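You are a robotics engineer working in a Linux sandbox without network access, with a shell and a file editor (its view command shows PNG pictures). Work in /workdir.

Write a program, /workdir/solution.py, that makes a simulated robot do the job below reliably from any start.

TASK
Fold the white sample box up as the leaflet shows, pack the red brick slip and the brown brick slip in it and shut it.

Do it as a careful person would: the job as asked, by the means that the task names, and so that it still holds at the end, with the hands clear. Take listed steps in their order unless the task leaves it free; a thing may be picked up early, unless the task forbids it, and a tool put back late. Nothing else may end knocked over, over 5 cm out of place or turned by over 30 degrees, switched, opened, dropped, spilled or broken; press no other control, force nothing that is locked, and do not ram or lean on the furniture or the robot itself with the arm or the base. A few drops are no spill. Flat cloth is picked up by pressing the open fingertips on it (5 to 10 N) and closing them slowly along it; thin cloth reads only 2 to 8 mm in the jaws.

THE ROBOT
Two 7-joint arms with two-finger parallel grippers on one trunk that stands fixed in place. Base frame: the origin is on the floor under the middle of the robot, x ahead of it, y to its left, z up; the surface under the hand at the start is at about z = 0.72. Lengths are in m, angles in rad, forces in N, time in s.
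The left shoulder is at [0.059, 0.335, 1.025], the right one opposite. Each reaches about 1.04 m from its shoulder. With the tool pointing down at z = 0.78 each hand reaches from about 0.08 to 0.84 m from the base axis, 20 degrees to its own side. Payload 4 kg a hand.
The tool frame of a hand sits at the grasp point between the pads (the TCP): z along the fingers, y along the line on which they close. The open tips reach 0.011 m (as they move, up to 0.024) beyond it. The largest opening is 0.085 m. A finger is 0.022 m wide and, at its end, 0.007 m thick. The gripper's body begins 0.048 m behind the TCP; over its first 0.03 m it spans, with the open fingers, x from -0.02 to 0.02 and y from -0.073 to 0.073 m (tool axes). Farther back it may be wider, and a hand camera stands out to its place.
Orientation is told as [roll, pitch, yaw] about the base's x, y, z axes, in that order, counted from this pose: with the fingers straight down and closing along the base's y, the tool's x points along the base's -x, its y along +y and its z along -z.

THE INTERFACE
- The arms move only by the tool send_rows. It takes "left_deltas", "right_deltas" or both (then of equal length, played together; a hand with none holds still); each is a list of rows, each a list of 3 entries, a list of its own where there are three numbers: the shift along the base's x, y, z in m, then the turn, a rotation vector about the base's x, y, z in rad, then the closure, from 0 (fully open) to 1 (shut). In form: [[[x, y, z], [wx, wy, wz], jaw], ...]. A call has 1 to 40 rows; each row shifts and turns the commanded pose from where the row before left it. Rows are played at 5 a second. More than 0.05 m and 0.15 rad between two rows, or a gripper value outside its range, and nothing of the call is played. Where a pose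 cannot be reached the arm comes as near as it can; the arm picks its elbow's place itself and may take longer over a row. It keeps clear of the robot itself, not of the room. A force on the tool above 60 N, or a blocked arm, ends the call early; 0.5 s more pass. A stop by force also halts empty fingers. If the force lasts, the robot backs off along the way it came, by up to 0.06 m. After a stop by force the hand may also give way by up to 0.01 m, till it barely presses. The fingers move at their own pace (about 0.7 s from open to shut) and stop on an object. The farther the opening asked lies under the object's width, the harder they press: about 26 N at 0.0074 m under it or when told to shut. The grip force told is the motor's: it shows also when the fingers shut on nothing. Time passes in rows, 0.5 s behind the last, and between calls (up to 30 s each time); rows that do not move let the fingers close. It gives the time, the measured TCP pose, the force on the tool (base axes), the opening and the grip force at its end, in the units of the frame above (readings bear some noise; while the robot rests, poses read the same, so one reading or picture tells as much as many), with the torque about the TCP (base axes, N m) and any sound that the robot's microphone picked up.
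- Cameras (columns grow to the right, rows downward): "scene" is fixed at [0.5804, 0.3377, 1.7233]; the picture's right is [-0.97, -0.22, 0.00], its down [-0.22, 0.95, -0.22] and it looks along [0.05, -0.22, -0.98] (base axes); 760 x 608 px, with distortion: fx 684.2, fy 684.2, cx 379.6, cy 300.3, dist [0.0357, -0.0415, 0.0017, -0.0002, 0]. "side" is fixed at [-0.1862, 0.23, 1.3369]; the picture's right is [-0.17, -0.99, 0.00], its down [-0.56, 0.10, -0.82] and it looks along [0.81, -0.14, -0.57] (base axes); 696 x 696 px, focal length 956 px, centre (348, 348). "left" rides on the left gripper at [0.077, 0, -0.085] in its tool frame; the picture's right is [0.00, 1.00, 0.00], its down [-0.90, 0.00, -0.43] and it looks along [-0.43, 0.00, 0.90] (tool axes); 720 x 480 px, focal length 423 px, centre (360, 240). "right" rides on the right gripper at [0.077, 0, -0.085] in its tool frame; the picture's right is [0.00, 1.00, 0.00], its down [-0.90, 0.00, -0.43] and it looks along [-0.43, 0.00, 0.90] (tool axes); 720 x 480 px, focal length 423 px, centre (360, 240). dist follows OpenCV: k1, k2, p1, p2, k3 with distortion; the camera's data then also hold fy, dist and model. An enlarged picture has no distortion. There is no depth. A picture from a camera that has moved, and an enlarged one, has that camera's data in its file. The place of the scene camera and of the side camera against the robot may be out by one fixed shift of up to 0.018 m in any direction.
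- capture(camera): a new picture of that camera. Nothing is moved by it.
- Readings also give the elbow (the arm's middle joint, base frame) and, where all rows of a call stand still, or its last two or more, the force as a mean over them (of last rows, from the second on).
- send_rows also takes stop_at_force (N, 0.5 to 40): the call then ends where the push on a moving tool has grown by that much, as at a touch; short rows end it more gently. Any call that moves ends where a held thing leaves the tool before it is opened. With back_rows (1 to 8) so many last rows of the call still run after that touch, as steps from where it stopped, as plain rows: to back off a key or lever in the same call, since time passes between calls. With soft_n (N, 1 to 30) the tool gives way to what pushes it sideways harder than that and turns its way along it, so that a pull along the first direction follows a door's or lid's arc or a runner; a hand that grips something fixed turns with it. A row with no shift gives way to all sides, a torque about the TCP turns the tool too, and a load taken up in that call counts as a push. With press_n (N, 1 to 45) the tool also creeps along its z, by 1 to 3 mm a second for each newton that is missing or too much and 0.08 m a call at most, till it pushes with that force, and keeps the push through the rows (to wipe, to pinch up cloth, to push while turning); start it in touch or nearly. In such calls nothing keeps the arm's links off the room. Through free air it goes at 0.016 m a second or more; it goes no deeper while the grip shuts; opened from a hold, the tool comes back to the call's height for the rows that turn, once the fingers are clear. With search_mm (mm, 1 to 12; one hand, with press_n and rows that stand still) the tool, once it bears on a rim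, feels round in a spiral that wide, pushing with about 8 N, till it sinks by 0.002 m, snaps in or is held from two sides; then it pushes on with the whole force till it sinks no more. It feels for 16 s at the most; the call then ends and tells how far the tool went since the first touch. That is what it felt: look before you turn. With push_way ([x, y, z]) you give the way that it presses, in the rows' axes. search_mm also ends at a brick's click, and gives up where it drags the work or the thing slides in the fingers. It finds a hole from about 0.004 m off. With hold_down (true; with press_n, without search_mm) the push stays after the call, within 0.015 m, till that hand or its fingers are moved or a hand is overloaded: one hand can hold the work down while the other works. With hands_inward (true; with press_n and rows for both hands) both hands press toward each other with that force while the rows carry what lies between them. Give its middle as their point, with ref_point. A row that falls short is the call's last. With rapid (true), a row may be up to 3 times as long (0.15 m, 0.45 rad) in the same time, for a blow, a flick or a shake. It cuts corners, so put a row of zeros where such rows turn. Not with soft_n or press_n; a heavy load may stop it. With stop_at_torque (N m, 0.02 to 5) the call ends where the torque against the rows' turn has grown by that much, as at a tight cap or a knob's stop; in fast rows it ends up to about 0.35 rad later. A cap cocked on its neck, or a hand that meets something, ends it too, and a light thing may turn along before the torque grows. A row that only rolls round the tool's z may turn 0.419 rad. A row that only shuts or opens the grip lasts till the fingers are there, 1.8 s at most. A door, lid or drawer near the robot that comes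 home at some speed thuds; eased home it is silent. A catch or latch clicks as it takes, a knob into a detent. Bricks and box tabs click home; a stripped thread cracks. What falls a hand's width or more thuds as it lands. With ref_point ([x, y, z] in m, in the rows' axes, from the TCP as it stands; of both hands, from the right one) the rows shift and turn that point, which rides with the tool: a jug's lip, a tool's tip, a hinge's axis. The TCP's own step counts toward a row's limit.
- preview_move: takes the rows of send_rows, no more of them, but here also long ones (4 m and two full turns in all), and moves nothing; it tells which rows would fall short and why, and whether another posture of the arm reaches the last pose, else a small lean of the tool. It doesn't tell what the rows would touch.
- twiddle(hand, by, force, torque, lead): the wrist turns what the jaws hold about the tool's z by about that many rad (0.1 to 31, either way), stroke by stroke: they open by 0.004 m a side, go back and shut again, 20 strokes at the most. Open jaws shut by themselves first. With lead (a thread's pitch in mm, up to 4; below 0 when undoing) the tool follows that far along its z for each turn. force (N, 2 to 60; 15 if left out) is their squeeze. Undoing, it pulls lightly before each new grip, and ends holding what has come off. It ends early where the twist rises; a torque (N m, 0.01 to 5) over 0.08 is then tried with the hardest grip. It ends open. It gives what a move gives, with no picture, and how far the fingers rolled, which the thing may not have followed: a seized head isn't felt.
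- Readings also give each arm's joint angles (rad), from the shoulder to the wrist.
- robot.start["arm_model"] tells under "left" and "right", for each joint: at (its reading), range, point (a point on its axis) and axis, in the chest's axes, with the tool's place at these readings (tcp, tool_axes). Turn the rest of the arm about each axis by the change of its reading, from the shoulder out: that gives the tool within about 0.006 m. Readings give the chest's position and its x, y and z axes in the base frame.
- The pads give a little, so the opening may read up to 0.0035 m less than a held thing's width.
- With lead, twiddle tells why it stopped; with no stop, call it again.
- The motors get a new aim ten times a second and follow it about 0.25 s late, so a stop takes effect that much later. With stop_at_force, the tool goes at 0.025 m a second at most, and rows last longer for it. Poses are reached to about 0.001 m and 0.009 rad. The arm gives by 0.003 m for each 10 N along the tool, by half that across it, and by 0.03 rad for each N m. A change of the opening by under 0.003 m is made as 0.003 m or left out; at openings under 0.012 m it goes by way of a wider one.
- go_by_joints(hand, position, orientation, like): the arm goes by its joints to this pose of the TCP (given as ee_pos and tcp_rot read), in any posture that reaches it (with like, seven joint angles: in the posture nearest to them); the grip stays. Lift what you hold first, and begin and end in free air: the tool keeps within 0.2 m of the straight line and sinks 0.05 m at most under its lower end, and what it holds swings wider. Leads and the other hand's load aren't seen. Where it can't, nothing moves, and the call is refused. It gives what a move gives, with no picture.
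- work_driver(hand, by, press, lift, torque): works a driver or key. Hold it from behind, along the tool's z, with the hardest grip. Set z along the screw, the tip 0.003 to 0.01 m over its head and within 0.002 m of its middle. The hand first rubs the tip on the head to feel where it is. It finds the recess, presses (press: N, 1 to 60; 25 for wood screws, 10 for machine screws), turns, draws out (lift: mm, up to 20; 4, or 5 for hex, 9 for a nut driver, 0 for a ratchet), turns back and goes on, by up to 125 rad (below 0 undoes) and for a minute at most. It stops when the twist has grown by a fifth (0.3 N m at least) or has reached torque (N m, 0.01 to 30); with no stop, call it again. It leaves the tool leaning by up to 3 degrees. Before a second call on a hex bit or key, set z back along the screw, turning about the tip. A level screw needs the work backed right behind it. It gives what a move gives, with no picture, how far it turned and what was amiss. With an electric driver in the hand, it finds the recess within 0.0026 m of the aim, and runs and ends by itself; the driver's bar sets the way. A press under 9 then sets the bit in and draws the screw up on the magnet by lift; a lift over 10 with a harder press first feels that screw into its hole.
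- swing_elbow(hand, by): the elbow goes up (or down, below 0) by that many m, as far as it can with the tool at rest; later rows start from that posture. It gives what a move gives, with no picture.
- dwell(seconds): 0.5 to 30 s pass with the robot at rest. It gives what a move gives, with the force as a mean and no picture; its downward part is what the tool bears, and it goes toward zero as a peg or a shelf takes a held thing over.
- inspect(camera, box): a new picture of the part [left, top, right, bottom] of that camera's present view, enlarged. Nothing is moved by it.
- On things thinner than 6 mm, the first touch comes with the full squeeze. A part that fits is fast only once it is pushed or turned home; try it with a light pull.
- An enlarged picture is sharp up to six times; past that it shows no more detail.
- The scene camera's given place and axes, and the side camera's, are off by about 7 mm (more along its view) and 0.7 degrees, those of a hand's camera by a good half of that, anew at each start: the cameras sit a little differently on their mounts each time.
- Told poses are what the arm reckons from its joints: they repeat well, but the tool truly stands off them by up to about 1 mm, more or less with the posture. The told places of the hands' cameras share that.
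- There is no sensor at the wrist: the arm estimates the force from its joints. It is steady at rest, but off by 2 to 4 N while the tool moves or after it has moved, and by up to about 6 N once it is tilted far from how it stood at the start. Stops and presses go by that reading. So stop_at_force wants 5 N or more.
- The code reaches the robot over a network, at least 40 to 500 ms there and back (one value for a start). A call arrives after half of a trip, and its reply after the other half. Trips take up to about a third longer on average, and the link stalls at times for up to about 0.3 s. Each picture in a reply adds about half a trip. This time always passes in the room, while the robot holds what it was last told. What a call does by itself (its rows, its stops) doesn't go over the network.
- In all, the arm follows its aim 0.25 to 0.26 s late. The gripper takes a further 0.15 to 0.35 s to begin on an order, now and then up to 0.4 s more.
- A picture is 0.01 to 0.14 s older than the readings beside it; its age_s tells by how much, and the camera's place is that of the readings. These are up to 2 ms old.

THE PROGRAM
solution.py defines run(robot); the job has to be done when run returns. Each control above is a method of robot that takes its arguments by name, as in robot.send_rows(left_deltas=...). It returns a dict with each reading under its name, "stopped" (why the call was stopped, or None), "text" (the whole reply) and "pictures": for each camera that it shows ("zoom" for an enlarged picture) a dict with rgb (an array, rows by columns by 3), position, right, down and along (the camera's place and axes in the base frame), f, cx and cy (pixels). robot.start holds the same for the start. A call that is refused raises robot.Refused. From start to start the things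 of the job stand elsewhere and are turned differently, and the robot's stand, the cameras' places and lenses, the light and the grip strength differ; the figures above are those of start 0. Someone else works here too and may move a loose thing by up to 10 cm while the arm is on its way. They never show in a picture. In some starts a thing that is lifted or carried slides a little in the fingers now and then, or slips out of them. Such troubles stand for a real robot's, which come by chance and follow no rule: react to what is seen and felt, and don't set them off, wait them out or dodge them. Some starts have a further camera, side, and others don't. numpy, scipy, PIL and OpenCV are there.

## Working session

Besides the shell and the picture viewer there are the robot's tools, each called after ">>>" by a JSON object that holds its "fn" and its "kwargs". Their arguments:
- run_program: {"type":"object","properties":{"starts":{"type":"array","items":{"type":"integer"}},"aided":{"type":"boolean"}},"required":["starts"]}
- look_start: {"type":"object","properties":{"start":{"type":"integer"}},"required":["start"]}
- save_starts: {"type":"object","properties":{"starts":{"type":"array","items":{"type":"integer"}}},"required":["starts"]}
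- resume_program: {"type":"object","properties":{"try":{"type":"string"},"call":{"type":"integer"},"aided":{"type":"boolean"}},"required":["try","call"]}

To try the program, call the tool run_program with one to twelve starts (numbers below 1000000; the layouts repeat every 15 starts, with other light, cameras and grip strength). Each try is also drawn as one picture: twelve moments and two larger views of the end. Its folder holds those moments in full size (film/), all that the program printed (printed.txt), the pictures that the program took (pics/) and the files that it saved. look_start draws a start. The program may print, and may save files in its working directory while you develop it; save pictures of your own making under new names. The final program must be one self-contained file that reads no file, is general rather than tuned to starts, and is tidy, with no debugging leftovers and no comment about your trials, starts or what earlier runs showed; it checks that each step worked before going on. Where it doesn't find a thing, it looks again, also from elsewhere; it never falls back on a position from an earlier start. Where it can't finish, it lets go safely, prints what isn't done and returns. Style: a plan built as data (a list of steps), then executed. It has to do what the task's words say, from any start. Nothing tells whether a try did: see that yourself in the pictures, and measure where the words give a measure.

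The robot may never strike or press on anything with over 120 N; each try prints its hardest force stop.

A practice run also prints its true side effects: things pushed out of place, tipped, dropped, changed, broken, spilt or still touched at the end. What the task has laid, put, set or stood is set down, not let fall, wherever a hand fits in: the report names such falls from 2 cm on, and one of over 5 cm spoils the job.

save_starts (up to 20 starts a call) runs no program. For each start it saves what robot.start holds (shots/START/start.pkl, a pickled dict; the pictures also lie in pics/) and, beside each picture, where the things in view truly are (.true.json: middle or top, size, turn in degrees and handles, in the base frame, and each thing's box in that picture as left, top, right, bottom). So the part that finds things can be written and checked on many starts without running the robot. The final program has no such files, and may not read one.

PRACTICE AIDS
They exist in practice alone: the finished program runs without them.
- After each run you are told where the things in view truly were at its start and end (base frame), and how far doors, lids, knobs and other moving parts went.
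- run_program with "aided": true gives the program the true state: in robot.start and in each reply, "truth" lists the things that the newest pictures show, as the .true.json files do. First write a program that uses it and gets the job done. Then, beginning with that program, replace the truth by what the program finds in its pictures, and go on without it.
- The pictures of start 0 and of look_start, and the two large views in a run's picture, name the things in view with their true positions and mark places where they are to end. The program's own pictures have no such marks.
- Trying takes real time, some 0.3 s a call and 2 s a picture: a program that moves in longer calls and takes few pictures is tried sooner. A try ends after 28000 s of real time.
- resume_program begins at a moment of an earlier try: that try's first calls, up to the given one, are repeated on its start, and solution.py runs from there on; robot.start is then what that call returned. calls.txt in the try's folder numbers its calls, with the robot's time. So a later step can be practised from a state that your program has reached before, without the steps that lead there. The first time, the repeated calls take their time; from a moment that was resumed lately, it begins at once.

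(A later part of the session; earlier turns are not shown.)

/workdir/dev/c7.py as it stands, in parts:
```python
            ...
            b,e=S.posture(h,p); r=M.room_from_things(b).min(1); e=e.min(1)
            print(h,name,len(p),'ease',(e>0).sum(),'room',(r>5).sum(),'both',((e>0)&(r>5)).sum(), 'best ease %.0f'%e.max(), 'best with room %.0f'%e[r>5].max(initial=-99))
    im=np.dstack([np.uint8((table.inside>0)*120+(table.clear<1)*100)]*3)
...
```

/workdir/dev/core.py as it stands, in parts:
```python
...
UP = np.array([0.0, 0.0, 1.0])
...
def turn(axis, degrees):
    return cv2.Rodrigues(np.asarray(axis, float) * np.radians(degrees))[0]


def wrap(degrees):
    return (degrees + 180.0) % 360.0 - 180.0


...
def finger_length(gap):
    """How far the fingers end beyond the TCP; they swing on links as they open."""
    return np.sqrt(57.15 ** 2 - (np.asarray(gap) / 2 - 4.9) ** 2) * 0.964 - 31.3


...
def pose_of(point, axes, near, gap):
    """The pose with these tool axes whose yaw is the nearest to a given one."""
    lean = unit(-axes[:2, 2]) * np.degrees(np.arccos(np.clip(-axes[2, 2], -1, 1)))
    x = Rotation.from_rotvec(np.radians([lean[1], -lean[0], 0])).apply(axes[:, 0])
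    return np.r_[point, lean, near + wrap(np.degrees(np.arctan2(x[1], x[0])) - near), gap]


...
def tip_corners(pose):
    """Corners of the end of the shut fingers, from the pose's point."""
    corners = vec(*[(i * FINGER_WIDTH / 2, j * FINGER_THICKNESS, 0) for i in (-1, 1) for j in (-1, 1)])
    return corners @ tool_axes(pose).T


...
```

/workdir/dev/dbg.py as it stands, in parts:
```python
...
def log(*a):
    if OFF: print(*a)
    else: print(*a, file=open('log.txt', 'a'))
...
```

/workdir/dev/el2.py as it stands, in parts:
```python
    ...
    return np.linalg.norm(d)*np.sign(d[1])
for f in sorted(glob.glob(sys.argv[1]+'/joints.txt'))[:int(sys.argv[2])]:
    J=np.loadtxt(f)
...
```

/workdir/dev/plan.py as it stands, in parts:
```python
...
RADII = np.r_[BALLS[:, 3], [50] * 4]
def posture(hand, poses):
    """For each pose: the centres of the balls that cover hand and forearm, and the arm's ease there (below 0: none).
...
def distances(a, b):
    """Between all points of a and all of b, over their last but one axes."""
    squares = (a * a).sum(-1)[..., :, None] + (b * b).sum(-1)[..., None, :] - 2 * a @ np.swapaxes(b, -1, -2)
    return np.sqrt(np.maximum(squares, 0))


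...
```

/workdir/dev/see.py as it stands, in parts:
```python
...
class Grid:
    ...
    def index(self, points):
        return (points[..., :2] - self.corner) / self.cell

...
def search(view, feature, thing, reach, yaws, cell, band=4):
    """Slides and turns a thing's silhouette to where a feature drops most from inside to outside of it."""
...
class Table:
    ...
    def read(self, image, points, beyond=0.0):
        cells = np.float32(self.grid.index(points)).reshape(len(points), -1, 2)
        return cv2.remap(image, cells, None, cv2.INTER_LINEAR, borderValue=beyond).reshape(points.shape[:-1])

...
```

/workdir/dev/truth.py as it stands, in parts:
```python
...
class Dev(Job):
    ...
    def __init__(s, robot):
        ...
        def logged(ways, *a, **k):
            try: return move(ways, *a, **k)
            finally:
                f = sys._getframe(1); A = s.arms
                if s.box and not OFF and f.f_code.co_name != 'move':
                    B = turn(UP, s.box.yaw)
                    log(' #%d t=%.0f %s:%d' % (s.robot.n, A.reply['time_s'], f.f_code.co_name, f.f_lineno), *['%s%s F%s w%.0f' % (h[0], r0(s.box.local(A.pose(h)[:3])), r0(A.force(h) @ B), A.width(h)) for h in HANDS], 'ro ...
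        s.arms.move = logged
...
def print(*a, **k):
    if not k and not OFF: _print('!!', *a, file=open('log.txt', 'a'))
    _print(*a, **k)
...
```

```bash
cd /workdir; for s in 317 352 386; do echo "=== $s"; awk '/== crease the front/,/== pack the red/' runs/069_start$s/log.txt | grep -v "^ ~" | cut -c1-200; done
```

```text
=== 317
== crease the front (call 86)
  share right [0,-167,0] [-1,0,18] hold [0,58,7] [0,22,90] room 41
 #87 t=209 travel:981 l[0,58,101] F[0,3,0] w0 r[0,-175,95] F[1,1,-2] w0 room 86 
 #90 t=211 approach:1128 l[1,58,20] F[-2,1,1] w0 r[0,-174,12] F[0,1,-1] w0  
 #91 t=214 take_hold:1176 l[0,59,6] F[0,7,37] w0 r[0,-175,1] F[1,0,5] w0  
 #92 t=215 raise_front:1331 l[0,58,6] F[0,8,36] w0 r[0,-170,1] F[-1,-19,2] w0  
 #93 t=217 raise_front:1339 l[0,58,6] F[0,9,36] w0 r[0,-161,26] F[1,-16,7] w0  wt=16 iw=22
 #94 t=219 raise_front:1340 l[0,58,6] F[0,8,36] w0 r[0,-173,0] F[1,-1,2] w0  wt=2 iw=6
 #95 t=226 raise_front:1342 l[0,58,6] F[0,8,36] w0 r[1,-122,31] F[0,0,-1] w0  wt=7 iw=104
 #96 t=229 raise_front:1351 l[0,58,6] F[0,8,36] w0 r[0,-133,1] F[-1,-15,1] w0  wt=5 iw=86
 #97 t=231 raise_front:1352 l[0,59,6] F[0,9,36] w0 r[0,-117,35] F[-1,-11,6] w0  fw=47 wt=7 iw=79
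 #98 t=234 raise_front:1353 l[0,59,6] F[0,8,36] w0 r[-1,-148,61] F[0,2,-1] w0  fw=20 wt=5 iw=76
 #99 t=236 release:1183 l[0,58,18] F[-1,1,-0] w0 r[0,-148,60] F[0,2,-0] w0  
 #100 t=239 travel:981 l[-84,87,210] F[0,1,0] w0 r[127,-75,211] F[-1,1,-2] w0 room 72 
LOOK t=239 box[596,156,-72] err[0.8,0.9] -0.2 fw=20-2 wt=5+0 iw=76+2 red[105,-258] e2 brown[196,-140] e2
== roll the front over the ears and lock it (call 102)
  share right [30,-70,18] [4,-11,-72] hold [-60,-72,48] [-6,20,138] room 38
  share right [30,-70,18] [4,-11,-72] hold [0,45,5] [10,6,90] room 43
 #103 t=247 travel:981 l[0,44,94] F[-2,2,0] w0 r[29,-114,137] F[0,1,-1] w58 room 87 
 #106 t=249 approach:1128 l[0,45,17] F[0,1,2] w0 r[30,-115,59] F[-1,1,-2] w58  
 #107 t=251 take_hold:1176 l[0,45,3] F[2,4,35] w0 r[29,-115,59] F[-1,1,-2] w58  
 #108 t=255 roll_front:1386 l[0,45,3] F[2,4,35] w0 r[31,-54,57] F[1,-2,-2] w59  rs=82 ls=80 rfe=89 lfe=89 fw=89
 #109 t=259 roll_front:1389 l[0,45,3] F[2,4,35] w0 r[30,-62,49] F[-1,-2,2] w33  rfe=99 lfe=97 fw=92
 #110 t=264 roll_front:1390 l[0,45,3] F[2,4,34] w0 r[31,-62,21] F[3,-3,13] w28  ls=83 rfe=91 lfe=91 wt=21 iw=118
 #111 t=267 roll_front:1394 l[0,45,3] F[2,4,35] w0 r[31,-70,20] F[2,0,4] w14  rs=86 ls=86 wt=43 iw=124
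 #112 t=268 release:1183 l[0,44,15] F[-1,2,1] w0 r[30,-70,20] F[1,0,3] w10  wt=54 X=598 Y=158
 #113 t=272 travel:981 l[-60,-69,59] F[-2,2,3] w0 r[30,-69,19] F[1,0,3] w9 room 25 wt=58 iw=121
 #114 t=274 roll_front:1400 l[-60,-69,44] F[2,-3,36] w0 r[30,-69,19] F[-1,3,2] w9  
 #115 t=276 roll_front:1405 l[-60,-69,44] F[2,-3,35] w0 r[29,-69,16] F[0,0,30] w9  wt=63 iw=116
 #116 t=281 roll_front:1404 l[-60,-69,44] F[2,-4,35] w0 r[30,-70,18] F[0,3,-1] w9  wt=66 iw=114
 #117 t=284 roll_front:1405 l[-60,-70,44] F[1,-4,34] w0 r[30,-70,18] F[0,0,29] w9  
 #118 t=289 roll_front:1404 l[-60,-69,44] F[0,-4,33] w0 r[30,-70,19] F[1,2,0] w9  
 #119 t=291 roll_front:1405 l[-61,-70,44] F[0,-4,33] w0 r[30,-70,19] F[2,-2,33] w9  
 #120 t=294 roll_front:1410 l[-59,-70,93] F[-2,1,-1] w0 r[30,-70,63] F[0,0,-1] w70  rfe=83 lfe=82 fw=52 wt=37 iw=77 X=593 Y=156
!! roll the front over the ears and lock it: the tabs did not click home
 #121 t=295 let_go:1750 l[-59,-69,111] F[0,0,-1] w0 r[30,-70,110] F[-1,0,-1] w70  
 #122 t=297 travel:981 l[-83,86,209] F[-1,0,-1] w0 r[82,-218,210] F[-1,0,-2] w0 room 34 
LOOK t=297 box[593,156,-74] err[-0.4,1.2] 0.5 lfe=82-4 fw=52-1 wt=37+4 red[112,-255] e0 brown[201,-133] e2
== roll the front over the ears and lock it (call 124)
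  share right [30,-70,18] [3,-12,-74] hold [-60,-72,48] [-6,20,136] room 38
  share right [30,-70,18] [3,-12,-74] hold [-15,45,5] [10,6,90] room 50
 #125 t=305 travel:981 l[-15,45,95] F[-1,2,1] w0 r[29,-115,137] F[0,1,0] w58 room 94 
 #128 t=307 approach:1128 l[-15,44,17] F[-1,2,2] w0 r[29,-115,60] F[1,1,-3] w58  
 #129 t=309 take_hold:1176 l[-15,46,3] F[1,2,36] w0 r[29,-115,59] F[1,0,-2] w58  
 #130 t=313 roll_front:1386 l[-15,45,3] F[1,2,36] w0 r[30,-55,57] F[1,-2,-2] w58  ls=84 rfe=91 lfe=92 fw=90
 #131 t=317 roll_front:1389 l[-15,45,3] F[1,3,36] w0 r[29,-64,48] F[1,-4,1] w34  rfe=94
 #132 t=322 roll_front:1390 l[-15,45,3] F[1,3,36] w0 r[30,-66,10] F[0,-2,-1] w25  ls=85 rfe=89 lfe=89 wt=45 iw=109
 #133 t=326 roll_front:1394 l[-15,45,3] F[0,3,36] w0 r[29,-74,15] F[1,-4,-3] w9  wt=58 iw=122
 #134 t=327 release:1183 l[-15,46,15] F[1,1,-0] w0 r[29,-69,18] F[0,0,-1] w9  X=597 Y=159
 #135 t=330 travel:981 l[-60,-71,58] F[0,1,2] w0 r[29,-69,18] F[0,1,-1] w9 room 21 
 #136 t=332 roll_front:1400 l[-59,-70,44] F[0,-2,36] w0 r[29,-70,15] F[1,2,-7] w9  Y=157
 #137 t=334 roll_front:1405 l[-59,-71,44] F[1,-1,34] w0 r[29,-70,14] F[3,0,24] w9  wt=61 iw=119
 #138 t=339 roll_front:1404 l[-60,-70,44] F[0,0,34] w0 r[30,-70,17] F[1,1,-2] w9  ls=88 wt=65 iw=115
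 #139 t=341 roll_front:1405 l[-60,-71,44] F[0,-1,33] w0 r[29,-70,17] F[2,-1,28] w9  
 #140 t=346 roll_front:1404 l[-60,-70,43] F[0,-2,34] w0 r[29,-70,18] F[0,0,-0] w9  
 #141 t=348 roll_front:1405 l[-60,-71,43] F[0,-2,33] w0 r[29,-70,18] F[1,-2,31] w9  
 #142 t=351 roll_front:1410 l[-59,-72,93] F[1,2,2] w0 r[28,-69,62] F[1,1,-2] w70  ls=84 rfe=84 lfe=82 fw=52 wt=37 iw=77 X=593 A=-75
!! roll the front over the ears and lock it: the tabs did not click home
 #143 t=352 let_go:1750 l[-59,-71,110] F[-1,1,-0] w0 r[28,-69,110] F[0,0,-2] w70  
 #144 t=355 travel:981 l[-87,86,209] F[-1,1,1] w0 r[103,-158,210] F[-1,1,-2] w0 room 31 
LOOK t=355 box[593,157,-75] err[0.0,0.9] 0.5 rfe=84-6 red[117,-253] e0 brown[204,-129] e2
== roll the front over the ears and lock it (call 146)
  share right [30,-70,18] [6,-23,105] hold [-60,-71,49] [-2,29,105] room 37
  share right [30,-70,18] [6,-23,105] hold [0,45,5] [6,10,120] room 36
 #147 t=365 travel:981 l[0,45,96] F[0,3,2] w0 r[30,-115,136] F[0,0,-1] w58 room 78 
  [148] right hand out of reach, approached as far as the arm can: row 1
 #151 t=370 approach:1128 l[0,45,18] F[0,2,2] w0 r[30,-114,58] F[0,0,-1] w58  
 #152 t=372 take_hold:1176 l[0,45,3] F[2,4,35] w0 r[30,-115,59] F[1,-1,-1] w58  
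 #153 t=376 roll_front:1386 l[0,45,3] F[2,4,34] w0 r[32,-54,57] F[1,-3,-1] w58  rfe=90 lfe=91 fw=90
 #154 t=380 roll_front:1389 l[0,45,3] F[2,4,34] w0 r[31,-63,49] F[-2,-4,2] w34  rfe=93
 #155 t=385 roll_front:1390 l[0,45,3] F[2,4,35] w0 r[32,-65,11] F[0,2,-2] w25  ls=86 rfe=89 lfe=89 wt=46 iw=110
 #156 t=388 roll_front:1394 l[0,45,3] F[2,4,35] w0 r[30,-72,19] F[2,-1,-1] w9  wt=56 iw=123
 #157 t=389 release:1183 l[0,45,15] F[-1,2,0] w0 r[30,-69,19] F[1,2,-0] w9  wt=58 X=595 Y=159
 #158 t=392 travel:981 l[-59,-70,59] F[-1,1,3] w0 r[30,-70,19] F[2,2,2] w9 room 28 iw=121
 #159 t=394 roll_front:1400 l[-59,-69,49] F[2,-4,42] w0 r[30,-70,19] F[0,4,-0] w9  
  [160] heard: click, click
 #160 t=396 roll_front:1405 l[-59,-69,47] F[3,-1,39] w0 r[30,-70,16] F[1,3,25] w10  rs=88 ls=88 wt=82 iw=99
 #161 t=399 roll_front:1410 l[-59,-70,94] F[-1,2,-1] w0 r[31,-70,61] F[0,1,-2] w26  Y=157
 #162 t=402 travel:981 l[-89,85,210] F[0,1,0] w0 r[88,-213,209] F[1,2,-3] w0 room 40 
LOOK t=402 box[594,157,-75] err[0.2,0.8] 0.0 rs=89-1 ls=89-1 rfe=90+0 lfe=90+0 fw=89+1 wt=81-18 iw=98-5 red[120,-252] e2 brown[203,-128] e2
== pack the red slip (call 164)
=== 352
== crease the front (call 111)
  share right [0,-167,0] [0,-1,71] hold [0,58,5] [0,12,30] room 40
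 #112 t=281 travel:981 l[-1,58,100] F[-2,0,0] w0 r[0,-174,96] F[0,-1,1] w0 room 92 
 #115 t=284 approach:1128 l[-1,57,18] F[0,0,1] w0 r[0,-174,13] F[0,0,-0] w0  
 #116 t=287 take_hold:1176 l[0,58,3] F[1,5,38] w0 r[0,-174,0] F[-1,-2,7] w0  
 #117 t=289 raise_front:1331 l[0,58,3] F[1,5,38] w0 r[0,-167,1] F[-2,-19,4] w0  
 #118 t=291 raise_front:1339 l[0,59,3] F[1,5,39] w0 r[0,-160,23] F[0,-17,6] w0  wt=17 iw=17
 #119 t=293 raise_front:1340 l[0,59,3] F[1,5,39] w0 r[1,-172,0] F[0,-4,5] w0  wt=2 iw=3
 #120 t=300 raise_front:1342 l[0,59,3] F[0,6,39] w0 r[-2,-120,30] F[0,-2,0] w0  wt=8 iw=103
 #121 t=304 raise_front:1351 l[0,59,3] F[0,6,39] w0 r[0,-130,1] F[0,-17,1] w0  wt=6 iw=88
 #122 t=306 raise_front:1352 l[0,60,3] F[0,7,39] w0 r[-1,-115,33] F[0,-12,7] w0  fw=45 wt=8 iw=80
 #123 t=308 raise_front:1353 l[0,60,3] F[0,7,40] w0 r[0,-144,61] F[0,-1,0] w0  fw=20 wt=5 iw=77
 #124 t=310 release:1183 l[-1,58,14] F[-1,1,-1] w0 r[0,-146,60] F[0,-1,0] w0  
 #125 t=313 travel:981 l[-11,62,211] F[-2,0,-1] w0 r[69,-175,210] F[0,0,-0] w0 room 78 
LOOK t=313 box[570,128,-19] err[-0.0,0.1] 0.1 fw=20-1 wt=5+1 iw=77+0 brown[21,-248] e3 red[-142,-186] e1
== roll the front over the ears and lock it (call 127)
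  share right [30,-70,18] [11,-4,-19] hold [-60,-72,48] [-18,12,131] room 36
  share right [30,-70,18] [11,-4,-19] hold [0,45,5] [0,12,-30] room 37
 #128 t=322 travel:981 l[-1,45,95] F[0,0,1] w0 r[30,-114,137] F[1,-1,-0] w58 room 71 
 #131 t=325 approach:1128 l[-1,45,17] F[-1,0,0] w0 r[29,-114,59] F[-1,0,-0] w58  
 #132 t=327 take_hold:1176 l[0,45,4] F[2,1,36] w0 r[29,-115,60] F[-1,1,-0] w58  
 #133 t=331 roll_front:1386 l[0,45,4] F[2,2,36] w0 r[29,-56,56] F[1,-3,-2] w58  rs=82 ls=81 rfe=89 lfe=88 fw=85
 #134 t=336 roll_front:1389 l[0,45,4] F[2,2,36] w0 r[27,-64,46] F[1,-2,1] w33  fw=89
 #135 t=340 roll_front:1390 l[0,45,4] F[2,2,36] w0 r[29,-62,17] F[-2,-1,7] w27  rs=85 ls=85 wt=18 iw=127
 #136 t=344 roll_front:1394 l[0,45,4] F[2,2,36] w0 r[28,-70,17] F[-4,0,-3] w12  fw=91 wt=48
 #137 t=345 release:1183 l[0,45,16] F[-2,0,-0] w0 r[31,-70,19] F[-1,-1,-0] w9  rs=87 ls=87 wt=57 iw=122 Y=129
 #138 t=352 travel:981 l[-59,-70,57] F[-1,0,2] w0 r[30,-70,18] F[-1,-1,0] w9 room 26 
 #139 t=354 roll_front:1400 l[-60,-60,41] F[2,5,33] w0 r[31,-70,17] F[1,-1,-4] w9  wt=60 iw=120 X=572
 #140 t=357 roll_front:1405 l[-60,-60,40] F[2,5,31] w0 r[30,-70,16] F[0,-4,28] w9  
 #141 t=361 roll_front:1404 l[-67,-60,22] F[1,4,3] w0 r[29,-72,18] F[-4,-6,2] w10  X=561 A=-16
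 #142 t=364 roll_front:1405 l[-67,-60,23] F[2,4,2] w0 r[30,-73,17] F[-3,-8,30] w10  Y=127
 #143 t=369 roll_front:1404 l[-68,-60,22] F[-1,4,-0] w0 r[30,-73,19] F[-2,-6,2] w10  wt=58
 #144 t=371 roll_front:1405 l[-68,-60,22] F[0,4,-1] w0 r[30,-73,17] F[-2,-7,32] w10  
 #145 t=374 roll_front:1410 l[-60,-69,93] F[-3,1,-0] w0 r[30,-73,64] F[-1,0,1] w70  ls=84 rfe=84 lfe=82 fw=52 wt=34 iw=77 Y=124 A=-18
!! roll the front over the ears and lock it: the tabs did not click home
 #146 t=376 let_go:1750 l[-60,-70,110] F[-1,2,-1] w0 r[31,-72,110] F[0,-1,0] w70  
  [147] left hand out of reach, approached as far as the arm can: row 1
 #148 t=381 travel:981 l[45,82,210] F[-3,1,-1] w0 r[-17,-204,210] F[1,0,0] w0 room 21 
  [149] right hand out of reach, approached as far as the arm can: row 1
LOOK t=383 box[560,124,-18] err[0.8,1.0] 0.0 rfe=84-3 fw=52+0 wt=34+4 brown[23,-240] e0 red[-137,-178] e1
== roll the front over the ears and lock it (call 151)
  share right [30,-70,18] [17,-6,-18] hold [-60,-72,46] [-11,10,102] room 33
  share right [30,-70,18] [17,-6,-18] hold [-15,45,6] [0,12,120] room 44
 #152 t=391 travel:981 l[-15,45,95] F[-2,0,0] w0 r[30,-114,136] F[0,1,-1] w58 room 62 
 #155 t=394 approach:1128 l[-15,45,17] F[-2,2,-0] w0 r[30,-115,59] F[0,-1,-1] w58  
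 #156 t=397 take_hold:1176 l[-15,45,5] F[1,1,37] w0 r[29,-114,60] F[-1,-1,-0] w58  
 #157 t=401 roll_front:1386 l[-15,45,5] F[1,0,37] w0 r[29,-54,56] F[1,-2,-1] w59  rs=85 rfe=89 lfe=89 fw=88
 #158 t=406 roll_front:1389 l[-15,45,5] F[1,1,37] w0 r[27,-63,46] F[0,-2,1] w34  lfe=92 fw=90
 #159 t=410 roll_front:1390 l[-15,45,5] F[1,1,37] w0 r[28,-63,12] F[-1,-1,1] w26  ls=86 lfe=89 fw=88 wt=44 iw=109
 #160 t=414 roll_front:1394 l[-15,45,5] F[1,1,37] w0 r[29,-71,18] F[0,-2,-0] w9  rs=87 fw=91 wt=56 iw=122
 #161 t=416 release:1183 l[-15,46,17] F[-2,0,-2] w0 r[30,-70,18] F[0,-1,-0] w9  Y=127
 #162 t=418 travel:981 l[-60,-71,57] F[-2,0,2] w0 r[29,-70,18] F[0,0,0] w9 room 30 
 #163 t=421 roll_front:1400 l[-60,-71,46] F[1,-6,44] w0 r[29,-70,18] F[2,1,-1] w9  wt=59 iw=120
  [164] heard: click, click
 #164 t=423 roll_front:1405 l[-60,-70,44] F[2,-6,39] w0 r[29,-70,15] F[0,-1,26] w10  ls=88 wt=81 iw=100
 #165 t=426 roll_front:1410 l[-60,-70,91] F[-2,1,-1] w0 r[28,-70,61] F[0,0,-1] w26  
 #166 t=429 travel:981 l[47,83,210] F[-2,1,0] w0 r[66,-174,210] F[0,-1,0] w0 room 24 
LOOK t=429 box[560,127,-18] err[1.1,-0.0] -0.6 rs=88+0 ls=88+0 rfe=90+0 lfe=90+0 fw=89+1 wt=80+0 iw=99+0 brown[27,-242] e2 red[-135,-181] e1
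== pack the red slip (call 168)
=== 386
== crease the front (call 123)
  share right [0,-167,0] [-1,0,18] hold [0,58,7] [0,22,90] room 41
 #124 t=282 travel:981 l[0,59,102] F[-1,0,-0] w0 r[0,-175,95] F[1,0,0] w0 room 85 
 #127 t=284 approach:1128 l[0,58,20] F[-1,0,1] w0 r[-1,-175,12] F[1,0,1] w0  
 #128 t=286 take_hold:1176 l[0,58,7] F[1,6,37] w0 r[0,-174,1] F[2,0,8] w0  
 #129 t=288 raise_front:1331 l[0,58,7] F[1,6,37] w0 r[0,-167,1] F[1,-19,3] w0  
 #130 t=289 raise_front:1339 l[0,58,7] F[1,7,37] w0 r[1,-158,26] F[2,-19,8] w0  wt=16 iw=24
 #131 t=291 raise_front:1340 l[0,58,7] F[1,6,38] w0 r[-1,-172,0] F[0,-1,2] w0  wt=2 iw=7
 #132 t=298 raise_front:1342 l[0,59,7] F[0,6,38] w0 r[2,-119,31] F[-1,-1,-1] w0  wt=6 iw=105
 #133 t=301 raise_front:1351 l[0,59,7] F[0,7,37] w0 r[0,-130,1] F[0,-19,2] w0  wt=4 iw=92
 #134 t=303 raise_front:1352 l[0,59,7] F[0,7,37] w0 r[0,-114,35] F[-1,-13,7] w0  ls=82 fw=48 wt=6 iw=80
 #135 t=306 raise_front:1353 l[0,59,7] F[0,7,38] w0 r[1,-143,61] F[0,0,-1] w0  fw=21 wt=4 iw=77
 #136 t=307 release:1183 l[0,58,19] F[-1,0,0] w0 r[0,-144,61] F[0,0,-1] w0  
 #137 t=310 travel:981 l[-83,86,210] F[-1,0,0] w0 r[129,-76,210] F[1,0,-1] w0 room 69 
LOOK t=310 box[591,157,-72] err[-0.9,0.2] 0.1 fw=21-2 wt=4+0 iw=77+0 brown[305,-172] e0 red[98,-210] e2
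== roll the front over the ears and lock it (call 139)
  share right [30,-70,18] [4,-11,-72] hold [-60,-71,48] [-1,22,138] room 39
  share right [30,-70,18] [4,-11,-72] hold [-15,45,4] [12,0,90] room 43
 #140 t=319 travel:981 l[-15,45,94] F[0,0,0] w0 r[30,-114,137] F[2,0,-1] w58 room 90 
  [141] right hand out of reach, approached as far as the arm can: row 1
 #144 t=322 approach:1128 l[-15,46,17] F[0,0,-0] w0 r[29,-114,59] F[1,-1,-0] w58  
 #145 t=324 take_hold:1176 l[-15,44,3] F[0,3,36] w0 r[30,-115,59] F[1,-1,0] w58  
 #146 t=328 roll_front:1386 l[-15,45,3] F[0,3,36] w0 r[33,-55,56] F[2,-4,-3] w59  rs=80 ls=79 rfe=88 lfe=88 fw=86
 #147 t=332 roll_front:1389 l[-15,45,3] F[0,3,36] w0 r[32,-63,47] F[-1,-2,-1] w34  fw=89
 #148 t=336 roll_front:1390 l[-15,45,3] F[0,3,35] w0 r[32,-62,19] F[3,-1,10] w28  rs=84 ls=84 wt=20 iw=122
 #149 t=339 roll_front:1394 l[-15,45,3] F[0,2,36] w0 r[32,-70,18] F[2,4,-0] w11  rs=86 ls=86 fw=91 wt=49 iw=125
 #150 t=340 release:1183 l[-15,45,14] F[-2,0,-1] w0 r[29,-71,18] F[1,0,-0] w9  wt=56 iw=123 Y=159
 #151 t=344 travel:981 l[-60,-72,58] F[-1,1,0] w0 r[30,-70,18] F[0,0,-0] w9 room 29 
 #152 t=346 roll_front:1400 l[-59,-70,45] F[1,-3,35] w0 r[30,-71,18] F[0,1,-1] w9  wt=59 iw=121
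 #153 t=348 roll_front:1405 l[-60,-70,45] F[2,-3,34] w0 r[30,-70,17] F[1,-3,32] w9  wt=62 iw=118
 #154 t=352 roll_front:1404 l[-60,-69,45] F[1,-3,34] w0 r[31,-70,18] F[-2,0,-0] w9  wt=70 iw=110
 #155 t=354 roll_front:1405 l[-60,-70,45] F[1,-2,33] w0 r[31,-70,17] F[0,-6,34] w9  
 #156 t=359 roll_front:1404 l[-61,-69,45] F[1,-2,33] w0 r[31,-69,17] F[1,-1,-0] w9  
 #157 t=362 roll_front:1405 l[-61,-70,45] F[0,-2,33] w0 r[31,-69,17] F[2,-5,33] w9  
 #158 t=364 roll_front:1410 l[-60,-71,93] F[-1,0,0] w0 r[32,-69,61] F[0,0,-1] w70  ls=84 rfe=83 lfe=82 fw=52 wt=39 iw=77 X=587 Y=157
!! roll the front over the ears and lock it: the tabs did not click home
 #159 t=366 let_go:1750 l[-60,-70,111] F[-1,-1,1] w0 r[33,-68,111] F[0,0,-2] w70  
 #160 t=368 travel:981 l[-82,86,210] F[-1,-1,-0] w0 r[81,-220,209] F[0,1,-2] w0 room 40 
LOOK t=368 box[587,157,-72] err[-1.0,1.5] -0.3 rfe=83-10 lfe=82-12 fw=52-3 wt=39-2 iw=77+8 brown[306,-167] e1 red[100,-206] e2
== roll the front over the ears and lock it (call 162)
  share right [30,-70,18] [4,-11,-72] hold [-60,-71,48] [-1,22,138] room 39
  share right [30,-70,18] [4,-11,-72] hold [-15,45,4] [12,0,90] room 44
 #163 t=374 travel:981 l[-15,45,95] F[-1,0,-1] w0 r[30,-114,138] F[2,-1,-1] w58 room 89 
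 #166 t=376 approach:1128 l[-14,45,16] F[-1,1,-0] w0 r[30,-114,59] F[0,0,-1] w58  
 #167 t=378 take_hold:1176 l[-16,45,3] F[0,2,35] w0 r[30,-116,60] F[0,1,-0] w58  
 #168 t=382 roll_front:1386 l[-15,45,3] F[0,2,35] w0 r[31,-55,58] F[0,-4,-4] w59  rfe=89 lfe=89 fw=88
 #169 t=386 roll_front:1389 l[-15,45,3] F[0,2,35] w0 r[31,-64,48] F[-1,-2,2] w33  rs=84 rfe=93 lfe=93 fw=91
 #170 t=390 roll_front:1390 l[-15,45,3] F[0,2,35] w0 r[31,-65,12] F[1,0,1] w26  rs=86 ls=86 rfe=89 lfe=89 fw=88 wt=49 iw=105
 #171 t=393 roll_front:1394 l[-15,45,3] F[0,2,35] w0 r[30,-73,18] F[2,-2,0] w9  fw=91 wt=58 iw=122
 #172 t=394 release:1183 l[-16,45,14] F[0,1,0] w0 r[30,-70,18] F[1,0,-0] w9  X=589
 #173 t=398 travel:981 l[-59,-71,58] F[-1,-1,-0] w0 r[30,-70,18] F[0,0,-0] w9 room 20 
 #174 t=400 roll_front:1400 l[-59,-70,45] F[2,-2,33] w0 r[30,-70,18] F[0,2,-0] w9  
 #175 t=402 roll_front:1405 l[-59,-71,44] F[2,-2,32] w0 r[30,-71,17] F[1,-1,28] w9  wt=65 iw=115
 #176 t=406 roll_front:1404 l[-59,-70,44] F[1,-3,33] w0 r[31,-71,19] F[2,1,-2] w10  wt=70 iw=110
 #177 t=408 roll_front:1405 l[-59,-71,44] F[1,-2,32] w0 r[31,-71,19] F[2,-3,30] w9  
 #178 t=414 roll_front:1404 l[-60,-70,44] F[2,-2,30] w0 r[31,-70,20] F[0,-1,2] w9  
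 #179 t=416 roll_front:1405 l[-60,-71,44] F[1,-3,32] w0 r[30,-70,20] F[1,-3,34] w9  Y=159
 #180 t=418 roll_front:1410 l[-58,-71,93] F[-2,0,1] w0 r[31,-70,65] F[0,-1,-1] w70  ls=84 rfe=83 lfe=82 fw=52 wt=40 iw=77 X=586 Y=157
!! roll the front over the ears and lock it: the tabs did not click home
 #181 t=420 let_go:1750 l[-59,-71,110] F[-1,0,0] w0 r[31,-70,110] F[1,1,-1] w70  
 #182 t=423 travel:981 l[-83,88,209] F[-1,0,-1] w0 r[101,-160,211] F[0,1,-2] w0 room 38 
LOOK t=423 box[586,157,-73] err[-1.3,2.6] 0.1 rfe=83-11 lfe=82-13 wt=40-24 iw=77+27 brown[310,-163] e1 red[102,-203] e2
== roll the front over the ears and lock it (call 184)
  share right [30,-70,18] [7,-23,107] hold [-60,-72,49] [-3,29,107] room 37
  share right [30,-70,18] [7,-23,107] hold [0,45,5] [6,10,120] room 36
 #185 t=432 travel:981 l[0,45,95] F[-1,0,-1] w0 r[30,-115,136] F[1,-1,-1] w58 room 79 
  [186] right hand out of reach, approached as far as the arm can: row 1
 #189 t=436 approach:1128 l[0,46,18] F[-2,0,-0] w0 r[30,-115,59] F[0,-1,-1] w58  
 #190 t=438 take_hold:1176 l[0,44,4] F[0,1,35] w0 r[31,-115,58] F[0,0,-1] w58  
 #191 t=442 roll_front:1386 l[0,45,4] F[0,1,35] w0 r[33,-55,56] F[1,-3,-4] w59  rfe=89 lfe=89 fw=88
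 #192 t=446 roll_front:1389 l[0,45,4] F[0,2,35] w0 r[32,-63,48] F[1,-4,2] w33  rfe=93 lfe=93 fw=91
 #193 t=450 roll_front:1390 l[0,45,4] F[-1,1,35] w0 r[31,-64,11] F[0,-1,-0] w26  rfe=89 lfe=89 fw=88 wt=48 iw=105
 #194 t=453 roll_front:1394 l[0,45,4] F[-1,2,35] w0 r[29,-72,20] F[2,-4,0] w9  ls=87 fw=91 wt=57 iw=122
 #195 t=454 release:1183 l[0,45,16] F[-2,0,-1] w0 r[30,-69,20] F[0,0,1] w9  X=590 Y=159
 #196 t=458 travel:981 l[-60,-69,59] F[-2,1,1] w0 r[30,-69,20] F[1,0,2] w9 room 20 
 #197 t=460 roll_front:1400 l[-61,-68,49] F[-1,-4,43] w0 r[30,-69,20] F[0,2,1] w9  wt=60 iw=120
  [198] heard: click, click
 #198 t=462 roll_front:1405 l[-60,-68,47] F[0,-2,38] w0 r[30,-69,17] F[1,1,27] w10  rs=88 wt=82 iw=99
 #199 t=465 roll_front:1410 l[-60,-69,94] F[-1,0,0] w0 r[30,-69,63] F[1,0,-2] w26  
 #200 t=468 travel:981 l[-93,58,210] F[-1,1,0] w0 r[84,-216,210] F[1,1,0] w0 room 38 
LOOK t=468 box[590,158,-73] err[-1.3,-0.0] 0.1 rs=89-1 ls=89-1 rfe=90+0 lfe=90+0 fw=89-1 wt=80-20 iw=99-2 brown[310,-165] e1 red[102,-206] e2
== pack the red slip (call 202)
```

```bash
cd /workdir; awk '/== fold the right back ear/,/== fold the right front/' runs/069_start369/log.txt | cut -c1-220
```

```text
== fold the right back ear in (call 61)
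  share left [116,66,11] [-5,6,-47] hold [-25,-20,8] [-19,-11,180] room 29
 #62 t=131 travel:981 l[118,62,124] F[-1,-1,-2] w0 r[-25,-20,95] F[2,0,-0] w0 room 46 
 ~ locate has_moved good 168 bad 102 shift 1.9
 #65 t=134 approach:1128 l[118,62,48] F[0,-2,-0] w0 r[-25,-20,20] F[0,0,-0] w0  
 #66 t=136 take_hold:1176 l[118,61,13] F[-1,0,0] w0 r[-25,-20,7] F[2,4,31] w0  
  [67] stopped in row 24 (right hand): the force on the tool passed its limit at 60 N (the readings are from after the stop); the commanded pose is now the measured one
 #67 t=141 fold_ear:1282 l[61,56,14] F[-1,2,2] w0 r[-31,-32,7] F[0,-3,5] w0  rs=81 lfe=-32 rbe=136 X=596 Y=83 A=-49
!! fold the right back ear in: stopped in row 24 (right hand): the force on the tool passed its limit at 60 N (the readings are from after the stop); the commanded pose is now the measured one
 #68 t=143 let_go:1750 l[61,55,84] F[0,0,0] w0 r[-32,-32,76] F[1,0,-1] w0  rbe=80 X=593 Y=74 A=-52
 #69 t=146 travel:981 l[-65,130,210] F[-1,0,-1] w0 r[38,-128,210] F[0,1,-1] w0 room 46 
 ~ locate look good 278 bad 56 shift 21.5
LOOK t=146 box[593,74,-52] err[-0.4,-2.3] -0.1 rs=81+1 lfe=-32-4 rbe=80-3 red[-83,-204] e1 brown[124,-170] e1
== fold the right front ear in (call 71)
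```

```bash
cd /workdir; cat dev/rp.py; cat dev/m.py; sed -n 60,72p runs/069_start369/calls.txt | cut -c1-200; ls runs/069_start369 runs/069_start369/film; ls runs/069_start369/pics | head -50
```

```text
import sys,glob,json,pickle,re; sys.path.insert(0,'/workdir')
import numpy as np,cv2,solution as S
def pic(f):
    j=json.load(open(f[:-4]+'.json')); j['rgb']=cv2.imread(f)[...,::-1]; return j
def load(run):
    """entries of data.pkl with their views"""
    d=glob.glob('/workdir/runs/'+run+'*')[0]; data=pickle.load(open(d+'/data.pkl','rb'))
    files=[f for f in sorted(glob.glob(d+'/pics/*.png')) if not f.split('/')[-1].startswith('000_')]
    files=files[len(files)-len(data):]
    for e,f in zip(data,files):
        assert f.endswith(e['cam']+'.png'),(f,e['cam']); e['file']=f
    return data
def view(e):
    c=S.Camera((.4,4)); c.error,c.hues=e['errors'][e['cam']]; return S.View(c,pic(e['file']),e['balls'])
def draw(v,f,things,feature=None):
    im=cv2.imread(f); im=cv2.resize(im,None,fx=1.5,fy=1.5)
    for t,col in zip(things,((0,255,0),(0,0,255),(255,0,0))):
        for p in S.Outline(v,t).pixels: cv2.circle(im,tuple(np.int32(p*1.5+.75)),2,col,-1)
    return im
import sys,cv2,numpy as np,glob
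# montage: m.py run pattern cols width [indices]
d=sorted(glob.glob('runs/*'))[-1] if sys.argv[1]=='-' else glob.glob('runs/'+sys.argv[1]+'*')[0]
f=sorted(glob.glob(d+'/'+('' if '/' in sys.argv[2] else 'pics/')+sys.argv[2]+'.png')); cols=int(sys.argv[3]); w=int(sys.argv[4])
if len(sys.argv)>5: f=[f[i] for i in eval(sys.argv[5])] if ':' not in sys.argv[5] else eval('f['+sys.argv[5]+']')
ims=[]
for x in f:
    i=cv2.imread(x); i=cv2.resize(i,(w,int(w*i.shape[0]/i.shape[1])),interpolation=cv2.INTER_AREA); cv2.putText(i,x.split('/')[-1][:-4],(3,14),0,0.5,(0,255,0),1); ims.append(i)
h=max(i.shape[0] for i in ims); ims=[np.pad(i,((0,h-i.shape[0]),(0,0),(0,0))) for i in ims]
while len(ims)%cols: ims.append(ims[0]*0)
cv2.imwrite('v/a.png',np.vstack([np.hstack(ims[i:i+cols]) for i in range(0,len(ims),cols)])); print(d,len(f))
60 122.9 s capture
61 123.1 s capture
62 130.9 s send_rows
63 131.1 s capture
64 131.2 s capture
65 133.8 s send_rows
66 135.8 s send_rows
67 141.3 s send_rows
68 143.3 s send_rows
69 145.8 s send_rows
70 145.9 s capture
71 146.2 s capture
72 151.9 s send_rows
runs/069_start369:
calls.txt
data.pkl
film
film.png
joints.txt
log.txt
pics
printed.txt
solution.py
survey.pkl

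runs/069_start369/film:
00_0s.png
01_19s.png
02_43s.png
03_79s.png
04_113s.png
05_152s.png
06_185s.png
07_245s.png
08_310s.png
09_387s.png
10_478s.png
11_580s.png
000_left.json
000_left.png
000_right.json
000_right.png
000_scene.json
000_scene.png
000_side.json
000_side.png
005_scene.json
005_scene.png
008_left.json
008_left.png
009_right.json
009_right.png
012_left.json
012_left.png
013_right.json
013_right.png
015_left.json
015_left.png
016_right.json
016_right.png
019_left.json
019_left.png
025_left.json
025_left.png
026_scene.json
026_scene.png
031_right.json
031_right.png
037_right.json
037_right.png
038_scene.json
038_scene.png
044_left.json
044_left.png
045_right.json
045_right.png
057_left.json
057_left.png
058_right.json
058_right.png
062_right.json
062_right.png
063_left.json
063_left.png
075_left.json
075_left.png
076_right.json
076_right.png
```

```bash
cd /workdir; cat > /tmp/press.py <<'E'
import re,glob,sys
import numpy as np
exec(open('dev/core.py').read())
for f in sorted(glob.glob('runs/06[0-9]_start*/log.txt')):
    L=open(f).read().split('\n'); yaw=None
    for i,l in enumerate(L):
        m=re.match(r'(LOOK|SURVEY) t=\d+ box\[(-?\d+),(-?\d+),(-?\d+)\] err\[(\S+),(\S+)\]',l)
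        if m: yaw=float(m[4]); ey=float(m[6])
        if l.startswith('== roll') and i+1<len(L):
            m=re.match(r'  share (\w+) \[(.*?)\] \[(.*?)\] hold \[(.*?)\] \[(.*?)\]',L[i+1])
            if not m or yaw is None: continue
            w=np.array(eval(m[3]),float); p=np.array(eval(m[4]),float); st=np.array(eval(m[5]),float)
            j=i+1; blk=[]
            while j<len(L) and not L[j].startswith(('==','LOOK')): blk.append(L[j]); j+=1
            txt='\n'.join(blk)
            B=turn(UP,yaw); c=tip_corners(np.r_[0,0,0,st,0])@B; c=c[np.argsort(c[:,2])]
            rows=[b for b in blk if 'roll_front' in b]
            nclick=txt.count('click')-txt.count('not click'); 
            k=[n for n,b in enumerate(blk) if 'travel' in b and n>4]
            pl=blk[k[0]+1] if k and k[0]+1<len(blk) else ''
            h='l' if m[1]=='right' else 'r'
            mm=re.search(h+r'(\[\S+\]) F(\[\S+\])',pl); g=re.search(m[1][0]+r'(\[\S+\]) F(\[\S+\])',pl)
            print(f[5:-8].ljust(14),'FAIL' if '!!' in txt else 'ok  ',len(rows),'lean',(np.r_[st[:2],0]@B)[:2].round(),'yaw %4.0f'%wrap(st[2]-yaw),'low',c[0,:2].round(1),'next',c[1,:2].round(1),'%.1f'%(c[1,2]-c[0,2]),'ey',ey,mm and mm[1],mm and mm[2],g and g[1])
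E
python3 /tmp/press.py
```

```text
060_start2     FAIL 8 lean [-21.   0.] yaw -150 low [-12.2   0.5] next [ -5.6 -11.6] 2.6 ey 0.4 [-61,-68,46] [2,-5,25] [31,-69,5]
060_start2     FAIL 11 lean [-21.   0.] yaw -150 low [-12.2   0.6] next [ -5.6 -11.6] 2.5 ey 0.9 [-59,-67,46] [2,-3,26] [32,-71,5]
060_start2     FAIL 11 lean [-28.   6.] yaw -180 low [-9.5  6.7] next [-9.9 -7.2] 1.4 ey 1.4 [-64,-63,42] [1,4,15] [34,-71,7]
060_start2     FAIL 11 lean [-28.   7.] yaw -180 low [-9.5  6.7] next [-9.9 -7.3] 1.5 ey 1.1 [-60,-67,49] [3,-3,29] [35,-70,7]
060_start4     FAIL 3 lean [-14.   6.] yaw  150 low [-12.6  -0.7] next [-5.7 11.4] 0.5 ey 2.2 [-455,261,299] [1,1,-1] [273,-285,290]
060_start4     ok   6 lean [-14.  -0.] yaw  150 low [-12.6  -0.6] next [-5.8 11.6] 1.7 ey 2.0 [-58,-68,44] [4,-3,20] [30,-70,11]
063_start1     ok   8 lean [-28.   6.] yaw  150 low [-11.5  -0.9] next [-5.  11.3] 2.1 ey 0.5 [-61,-65,43] [2,0,28] [30,-69,17]
063_start2     FAIL 10 lean [-21.  -0.] yaw -150 low [-12.1   0.6] next [ -5.6 -11.6] 2.4 ey 1.4 [-60,-68,50] [1,-8,49] [30,-69,21]
063_start2     ok   6 lean [-28.   6.] yaw  150 low [-11.6  -0.9] next [-5.  11.3] 2.0 ey 1.1 [-62,-64,45] [2,2,34] [31,-71,16]
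063_start8     ok   6 lean [-28.   6.] yaw  150 low [-11.5  -0.9] next [-5.  11.4] 2.1 ey 1.4 [-61,-62,45] [7,0,32] [30,-69,26]
064_start103   ok   7 lean [-21.   0.] yaw  149 low [-12.2  -0.4] next [-5.4 11.7] 2.5 ey 0.9 [-61,-64,44] [5,2,33] [30,-70,21]
064_start18    FAIL 11 lean [-21.   6.] yaw  150 low [-12.2  -0.8] next [-5.4 11.4] 1.2 ey -0.5 [-67,-58,29] [0,5,7] [29,-69,24]
064_start18    ok   7 lean [-14.   6.] yaw  150 low [-12.7  -0.7] next [-5.7 11.4] 0.4 ey -0.7 [-59,-62,42] [1,1,33] [29,-70,18]
064_start35    FAIL 3 lean [-21.   6.] yaw -149 low [-12.2   0.1] next [ -5.7 -11.7] 3.7 ey 3.0 None None None
064_start35    ok   7 lean [-21.   6.] yaw -150 low [-12.2   0.3] next [ -5.8 -11.6] 3.7 ey 2.6 [-59,-66,47] [6,-2,41] [30,-72,19]
064_start52    ok   7 lean [-14.   6.] yaw  -60 low [-11.2   5.8] next [ 0.7 13. ] 2.1 ey 0.3 [-58,-63,44] [5,-6,35] [30,-69,24]
064_start69    FAIL 3 lean [-14.  -0.] yaw   60 low [-11.2  -6. ] next [-0.6 13. ] 2.8 ey 2.1 None None None
064_start69    ok   7 lean [-14.   0.] yaw  150 low [-12.6  -0.6] next [-5.8 11.6] 1.7 ey 1.8 [-59,-71,47] [3,-5,42] [30,-71,16]
064_start86    FAIL 3 lean [-21.   6.] yaw -150 low [-12.1   0.3] next [ -5.9 -11.6] 3.8 ey -0.3 None None None
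064_start86    ok   7 lean [-28.   6.] yaw  150 low [-11.6  -0.9] next [-5.1 11.4] 2.1 ey 0.1 [-60,-64,45] [3,2,32] [30,-72,19]
066_start120   ok   9 lean [-14.   7.] yaw  120 low [-11.1   5.8] next [ 0.7 12.9] 2.1 ey 0.9 [-61,-73,46] [3,-5,37] [30,-70,18]
066_start139   ok   9 lean [-14.   6.] yaw  -60 low [-11.1   5.8] next [ 0.7 13. ] 2.3 ey 1.5 None None None
066_start156   ok   9 lean [-7.  6.] yaw  -60 low [-11.4   5.9] next [ 0.6 13. ] 0.7 ey 0.3 None None None
066_start175   ok   7 lean [-21.   6.] yaw  151 low [-12.1  -1. ] next [-5.6 11.3] 1.3 ey 1.2 [-60,-71,47] [0,-2,38] [30,-72,18]
066_start192   ok   7 lean [-14.   6.] yaw  -60 low [-11.1   5.8] next [ 0.7 13. ] 2.3 ey 1.7 None None None
066_start209   ok   9 lean [-21.   6.] yaw  150 low [-12.2  -0.8] next [-5.4 11.4] 1.1 ey 0.6 [-60,-64,43] [2,3,34] [30,-71,17]
066_start213   ok   7 lean [-14.  -0.] yaw  150 low [-12.6  -0.6] next [-5.9 11.6] 1.7 ey 1.2 None None None
066_start238   ok   7 lean [-21.   0.] yaw  150 low [-12.1  -0.6] next [-5.6 11.6] 2.4 ey 1.8 [-60,-72,48] [4,-2,38] [30,-71,19]
066_start241   ok   7 lean [15.  0.] yaw   31 low [12.6 -0.3] next [ 5.6 11.7] 1.7 ey 1.9 [59,-69,45] [-3,-4,41] [-30,-69,18]
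066_start264   ok   7 lean [-14.  -0.] yaw   60 low [-11.2  -6. ] next [-0.6 13. ] 2.8 ey 0.2 [-58,-69,44] [3,-3,40] [31,-70,17]
069_start301   ok   7 lean [14. -0.] yaw   30 low [12.6 -0.5] next [ 5.9 11.6] 1.8 ey 2.2 [60,-70,45] [-1,-6,40] [-29,-70,19]
069_start313   ok   9 lean [29.  6.] yaw   29 low [11.5 -1.1] next [ 5.2 11.3] 2.1 ey -1.2 [60,-65,45] [-4,1,34] [-31,-70,16]
069_start317   FAIL 11 lean [-21.   0.] yaw -150 low [-12.2   0.5] next [ -5.6 -11.6] 2.6 ey 0.9 [-60,-69,44] [2,-3,36] [30,-69,19]
069_start317   FAIL 11 lean [-21.  -0.] yaw -150 low [-12.2   0.6] next [ -5.6 -11.6] 2.4 ey 1.2 [-59,-70,44] [0,-2,36] [29,-70,15]
069_start317   ok   7 lean [-29.   6.] yaw -180 low [-9.5  6.7] next [-9.8 -7.2] 1.3 ey 0.9 [-59,-69,49] [2,-4,42] [30,-70,19]
069_start335   ok   9 lean [-20.   6.] yaw -150 low [-12.2   0.3] next [ -5.9 -11.6] 3.7 ey 1.4 [-59,-65,47] [1,-5,42] [31,-70,14]
069_start352   FAIL 11 lean [-21.   5.] yaw  150 low [-12.2  -0.8] next [-5.4 11.4] 1.4 ey 0.1 [-60,-60,41] [2,5,33] [31,-70,17]
069_start352   ok   7 lean [-14.   6.] yaw  120 low [-11.2   5.8] next [ 0.7 13. ] 2.1 ey 1.0 [-60,-71,46] [1,-6,44] [29,-70,18]
069_start369   ok   7 lean [-14.  -0.] yaw  150 low [-12.6  -0.6] next [-5.8 11.6] 1.8 ey -0.2 [-58,-72,47] [3,-6,44] [30,-70,19]
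069_start386   FAIL 11 lean [-21.   6.] yaw -150 low [-12.1   0.3] next [ -5.8 -11.6] 3.7 ey 0.2 [-59,-70,45] [1,-3,35] [30,-71,18]
069_start386   FAIL 11 lean [-21.   6.] yaw -150 low [-12.1   0.3] next [ -5.8 -11.6] 3.7 ey 1.5 [-59,-70,45] [2,-2,33] [30,-70,18]
069_start386   ok   7 lean [-29.   6.] yaw -180 low [-9.5  6.7] next [-9.8 -7.2] 1.3 ey 2.6 [-61,-68,49] [-1,-4,43] [30,-69,20]
069_start404   ok   9 lean [-21.   6.] yaw  150 low [-12.2  -0.8] next [-5.4 11.4] 1.1 ey -1.4 [-60,-63,43] [5,4,33] [29,-69,20]
```

```bash
cd /workdir; cat > /tmp/j.py <<'E'
import sys; sys.path.insert(0,'/workdir')
import numpy as np, solution as S
from scipy.spatial.transform import Rotation
run=sys.argv[1]; calls=[l.split() for l in open('runs/'+run+'/calls.txt') if l[0].isdigit()]
ids=[int(c[0]) for c in calls if c[3]=='send_rows']
J=np.loadtxt('runs/'+run+'/joints.txt'); np.set_printoptions(precision=0,suppress=True,linewidth=200)
for n in map(int,sys.argv[2:]):
    r=J[ids.index(n)]; B={}
    for h,v in zip(S.HANDS,(r[:16],r[16:])):
        ax=Rotation.from_euler('xyz',v[3:6]).as_matrix()@np.diag([-1.,1,-1]); roll=np.degrees(v[12])
        p=S.pose_of(1000*v[:3]+ax[:,2]*S.finger_length(0),ax,-roll if h=='left' else roll,0)
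        b,e=S.posture(h,p); B[h]=b
        print(n,h,p,'q',np.degrees(v[6:13]),'elbow',1000*v[13:],'model',b[-1],'ease %.0f'%e)
    D=S.distances(B['left'],B['right'])-S.RADII[:,None]-S.RADII
    for k in np.argsort(D.ravel())[:3]:
        i,j=np.unravel_index(k,D.shape); print('   room %.0f'%D[i,j],i,j,B['left'][i],B['right'][j])
E
python3 /tmp/j.py 069_start369 65 66 67 68; python3 dev/m.py 069_start369 '0[67]*' 3 500
```

```text
65 left [733.  42. 768.  -5.   6. -47.   0.] q [ 17.  69. -16.  38.  12.  67.  21.] elbow [ 435.  220. 1180.] model [ 422.  189. 1181.] ease 7
65 right [576.  91. 740. -19. -11. 180.   0.] q [ 36.  53.  -9.  85.  29.  23. 115.] elbow [ 334. -138. 1280.] model [ 310. -113. 1280.] ease 15
   room 65 24 16 [ 576.  127. 1135.] [ 469.   29. 1050.]
   room 66 21 21 [688.  92. 889.] [582.  66. 876.]
   room 66 25 16 [ 506.  155. 1156.] [ 469.   29. 1050.]
66 left [732.  42. 733.  -6.   6. -47.   0.] q [ 17.  70. -15.  41.  12.  62.  21.] elbow [ 440.  219. 1168.] model [ 425.  187. 1170.] ease 10
66 right [576.  91. 727. -21. -13. 180.   0.] q [ 38.  53.  -5.  89.  31.  15. 112.] elbow [ 330. -128. 1277.] model [ 312. -111. 1276.] ease 10
   room 68 22 21 [684.  93. 873.] [577.  60. 861.]
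   room 69 21 21 [686.  91. 853.] [577.  60. 861.]
   room 74 12 21 [716.  58. 890.] [577.  60. 861.]
67 left [690.  80. 734.  -6.   6. -47.   0.] q [ 13.  62. -16.  61.  14.  51.  19.] elbow [ 423.  252. 1222.] model [ 405.  206. 1227.] ease 36
67 right [563.  88. 727. -19. -12. 180.   0.] q [ 36.  53.  -8.  89.  31.  18. 113.] elbow [ 332. -135. 1280.] model [ 309. -112. 1280.] ease 11
   room 47 12 21 [674.  95. 891.] [569.  59. 862.]
   room 48 11 21 [678.  92. 851.] [569.  59. 862.]
   room 50 8 21 [646.  56. 818.] [569.  59. 862.]
68 left [689.  79. 804.  -6.   6. -47.   0.] q [ 13.  57. -17.  58.  13.  59.  20.] elbow [ 404.  257. 1255.] model [ 386.  212. 1260.] ease 33
68 right [563.  88. 796. -19. -12. 180.   0.] q [ 33.  46. -13.  88.  29.  26. 116.] elbow [ 317. -168. 1316.] model [ 284. -134. 1318.] ease 17
   room 46 12 21 [673.  94. 961.] [568.  59. 931.]
   room 48 11 21 [677.  90. 921.] [568.  59. 931.]
   room 49 8 21 [645.  55. 888.] [568.  59. 931.]
runs/069_start369 5
```

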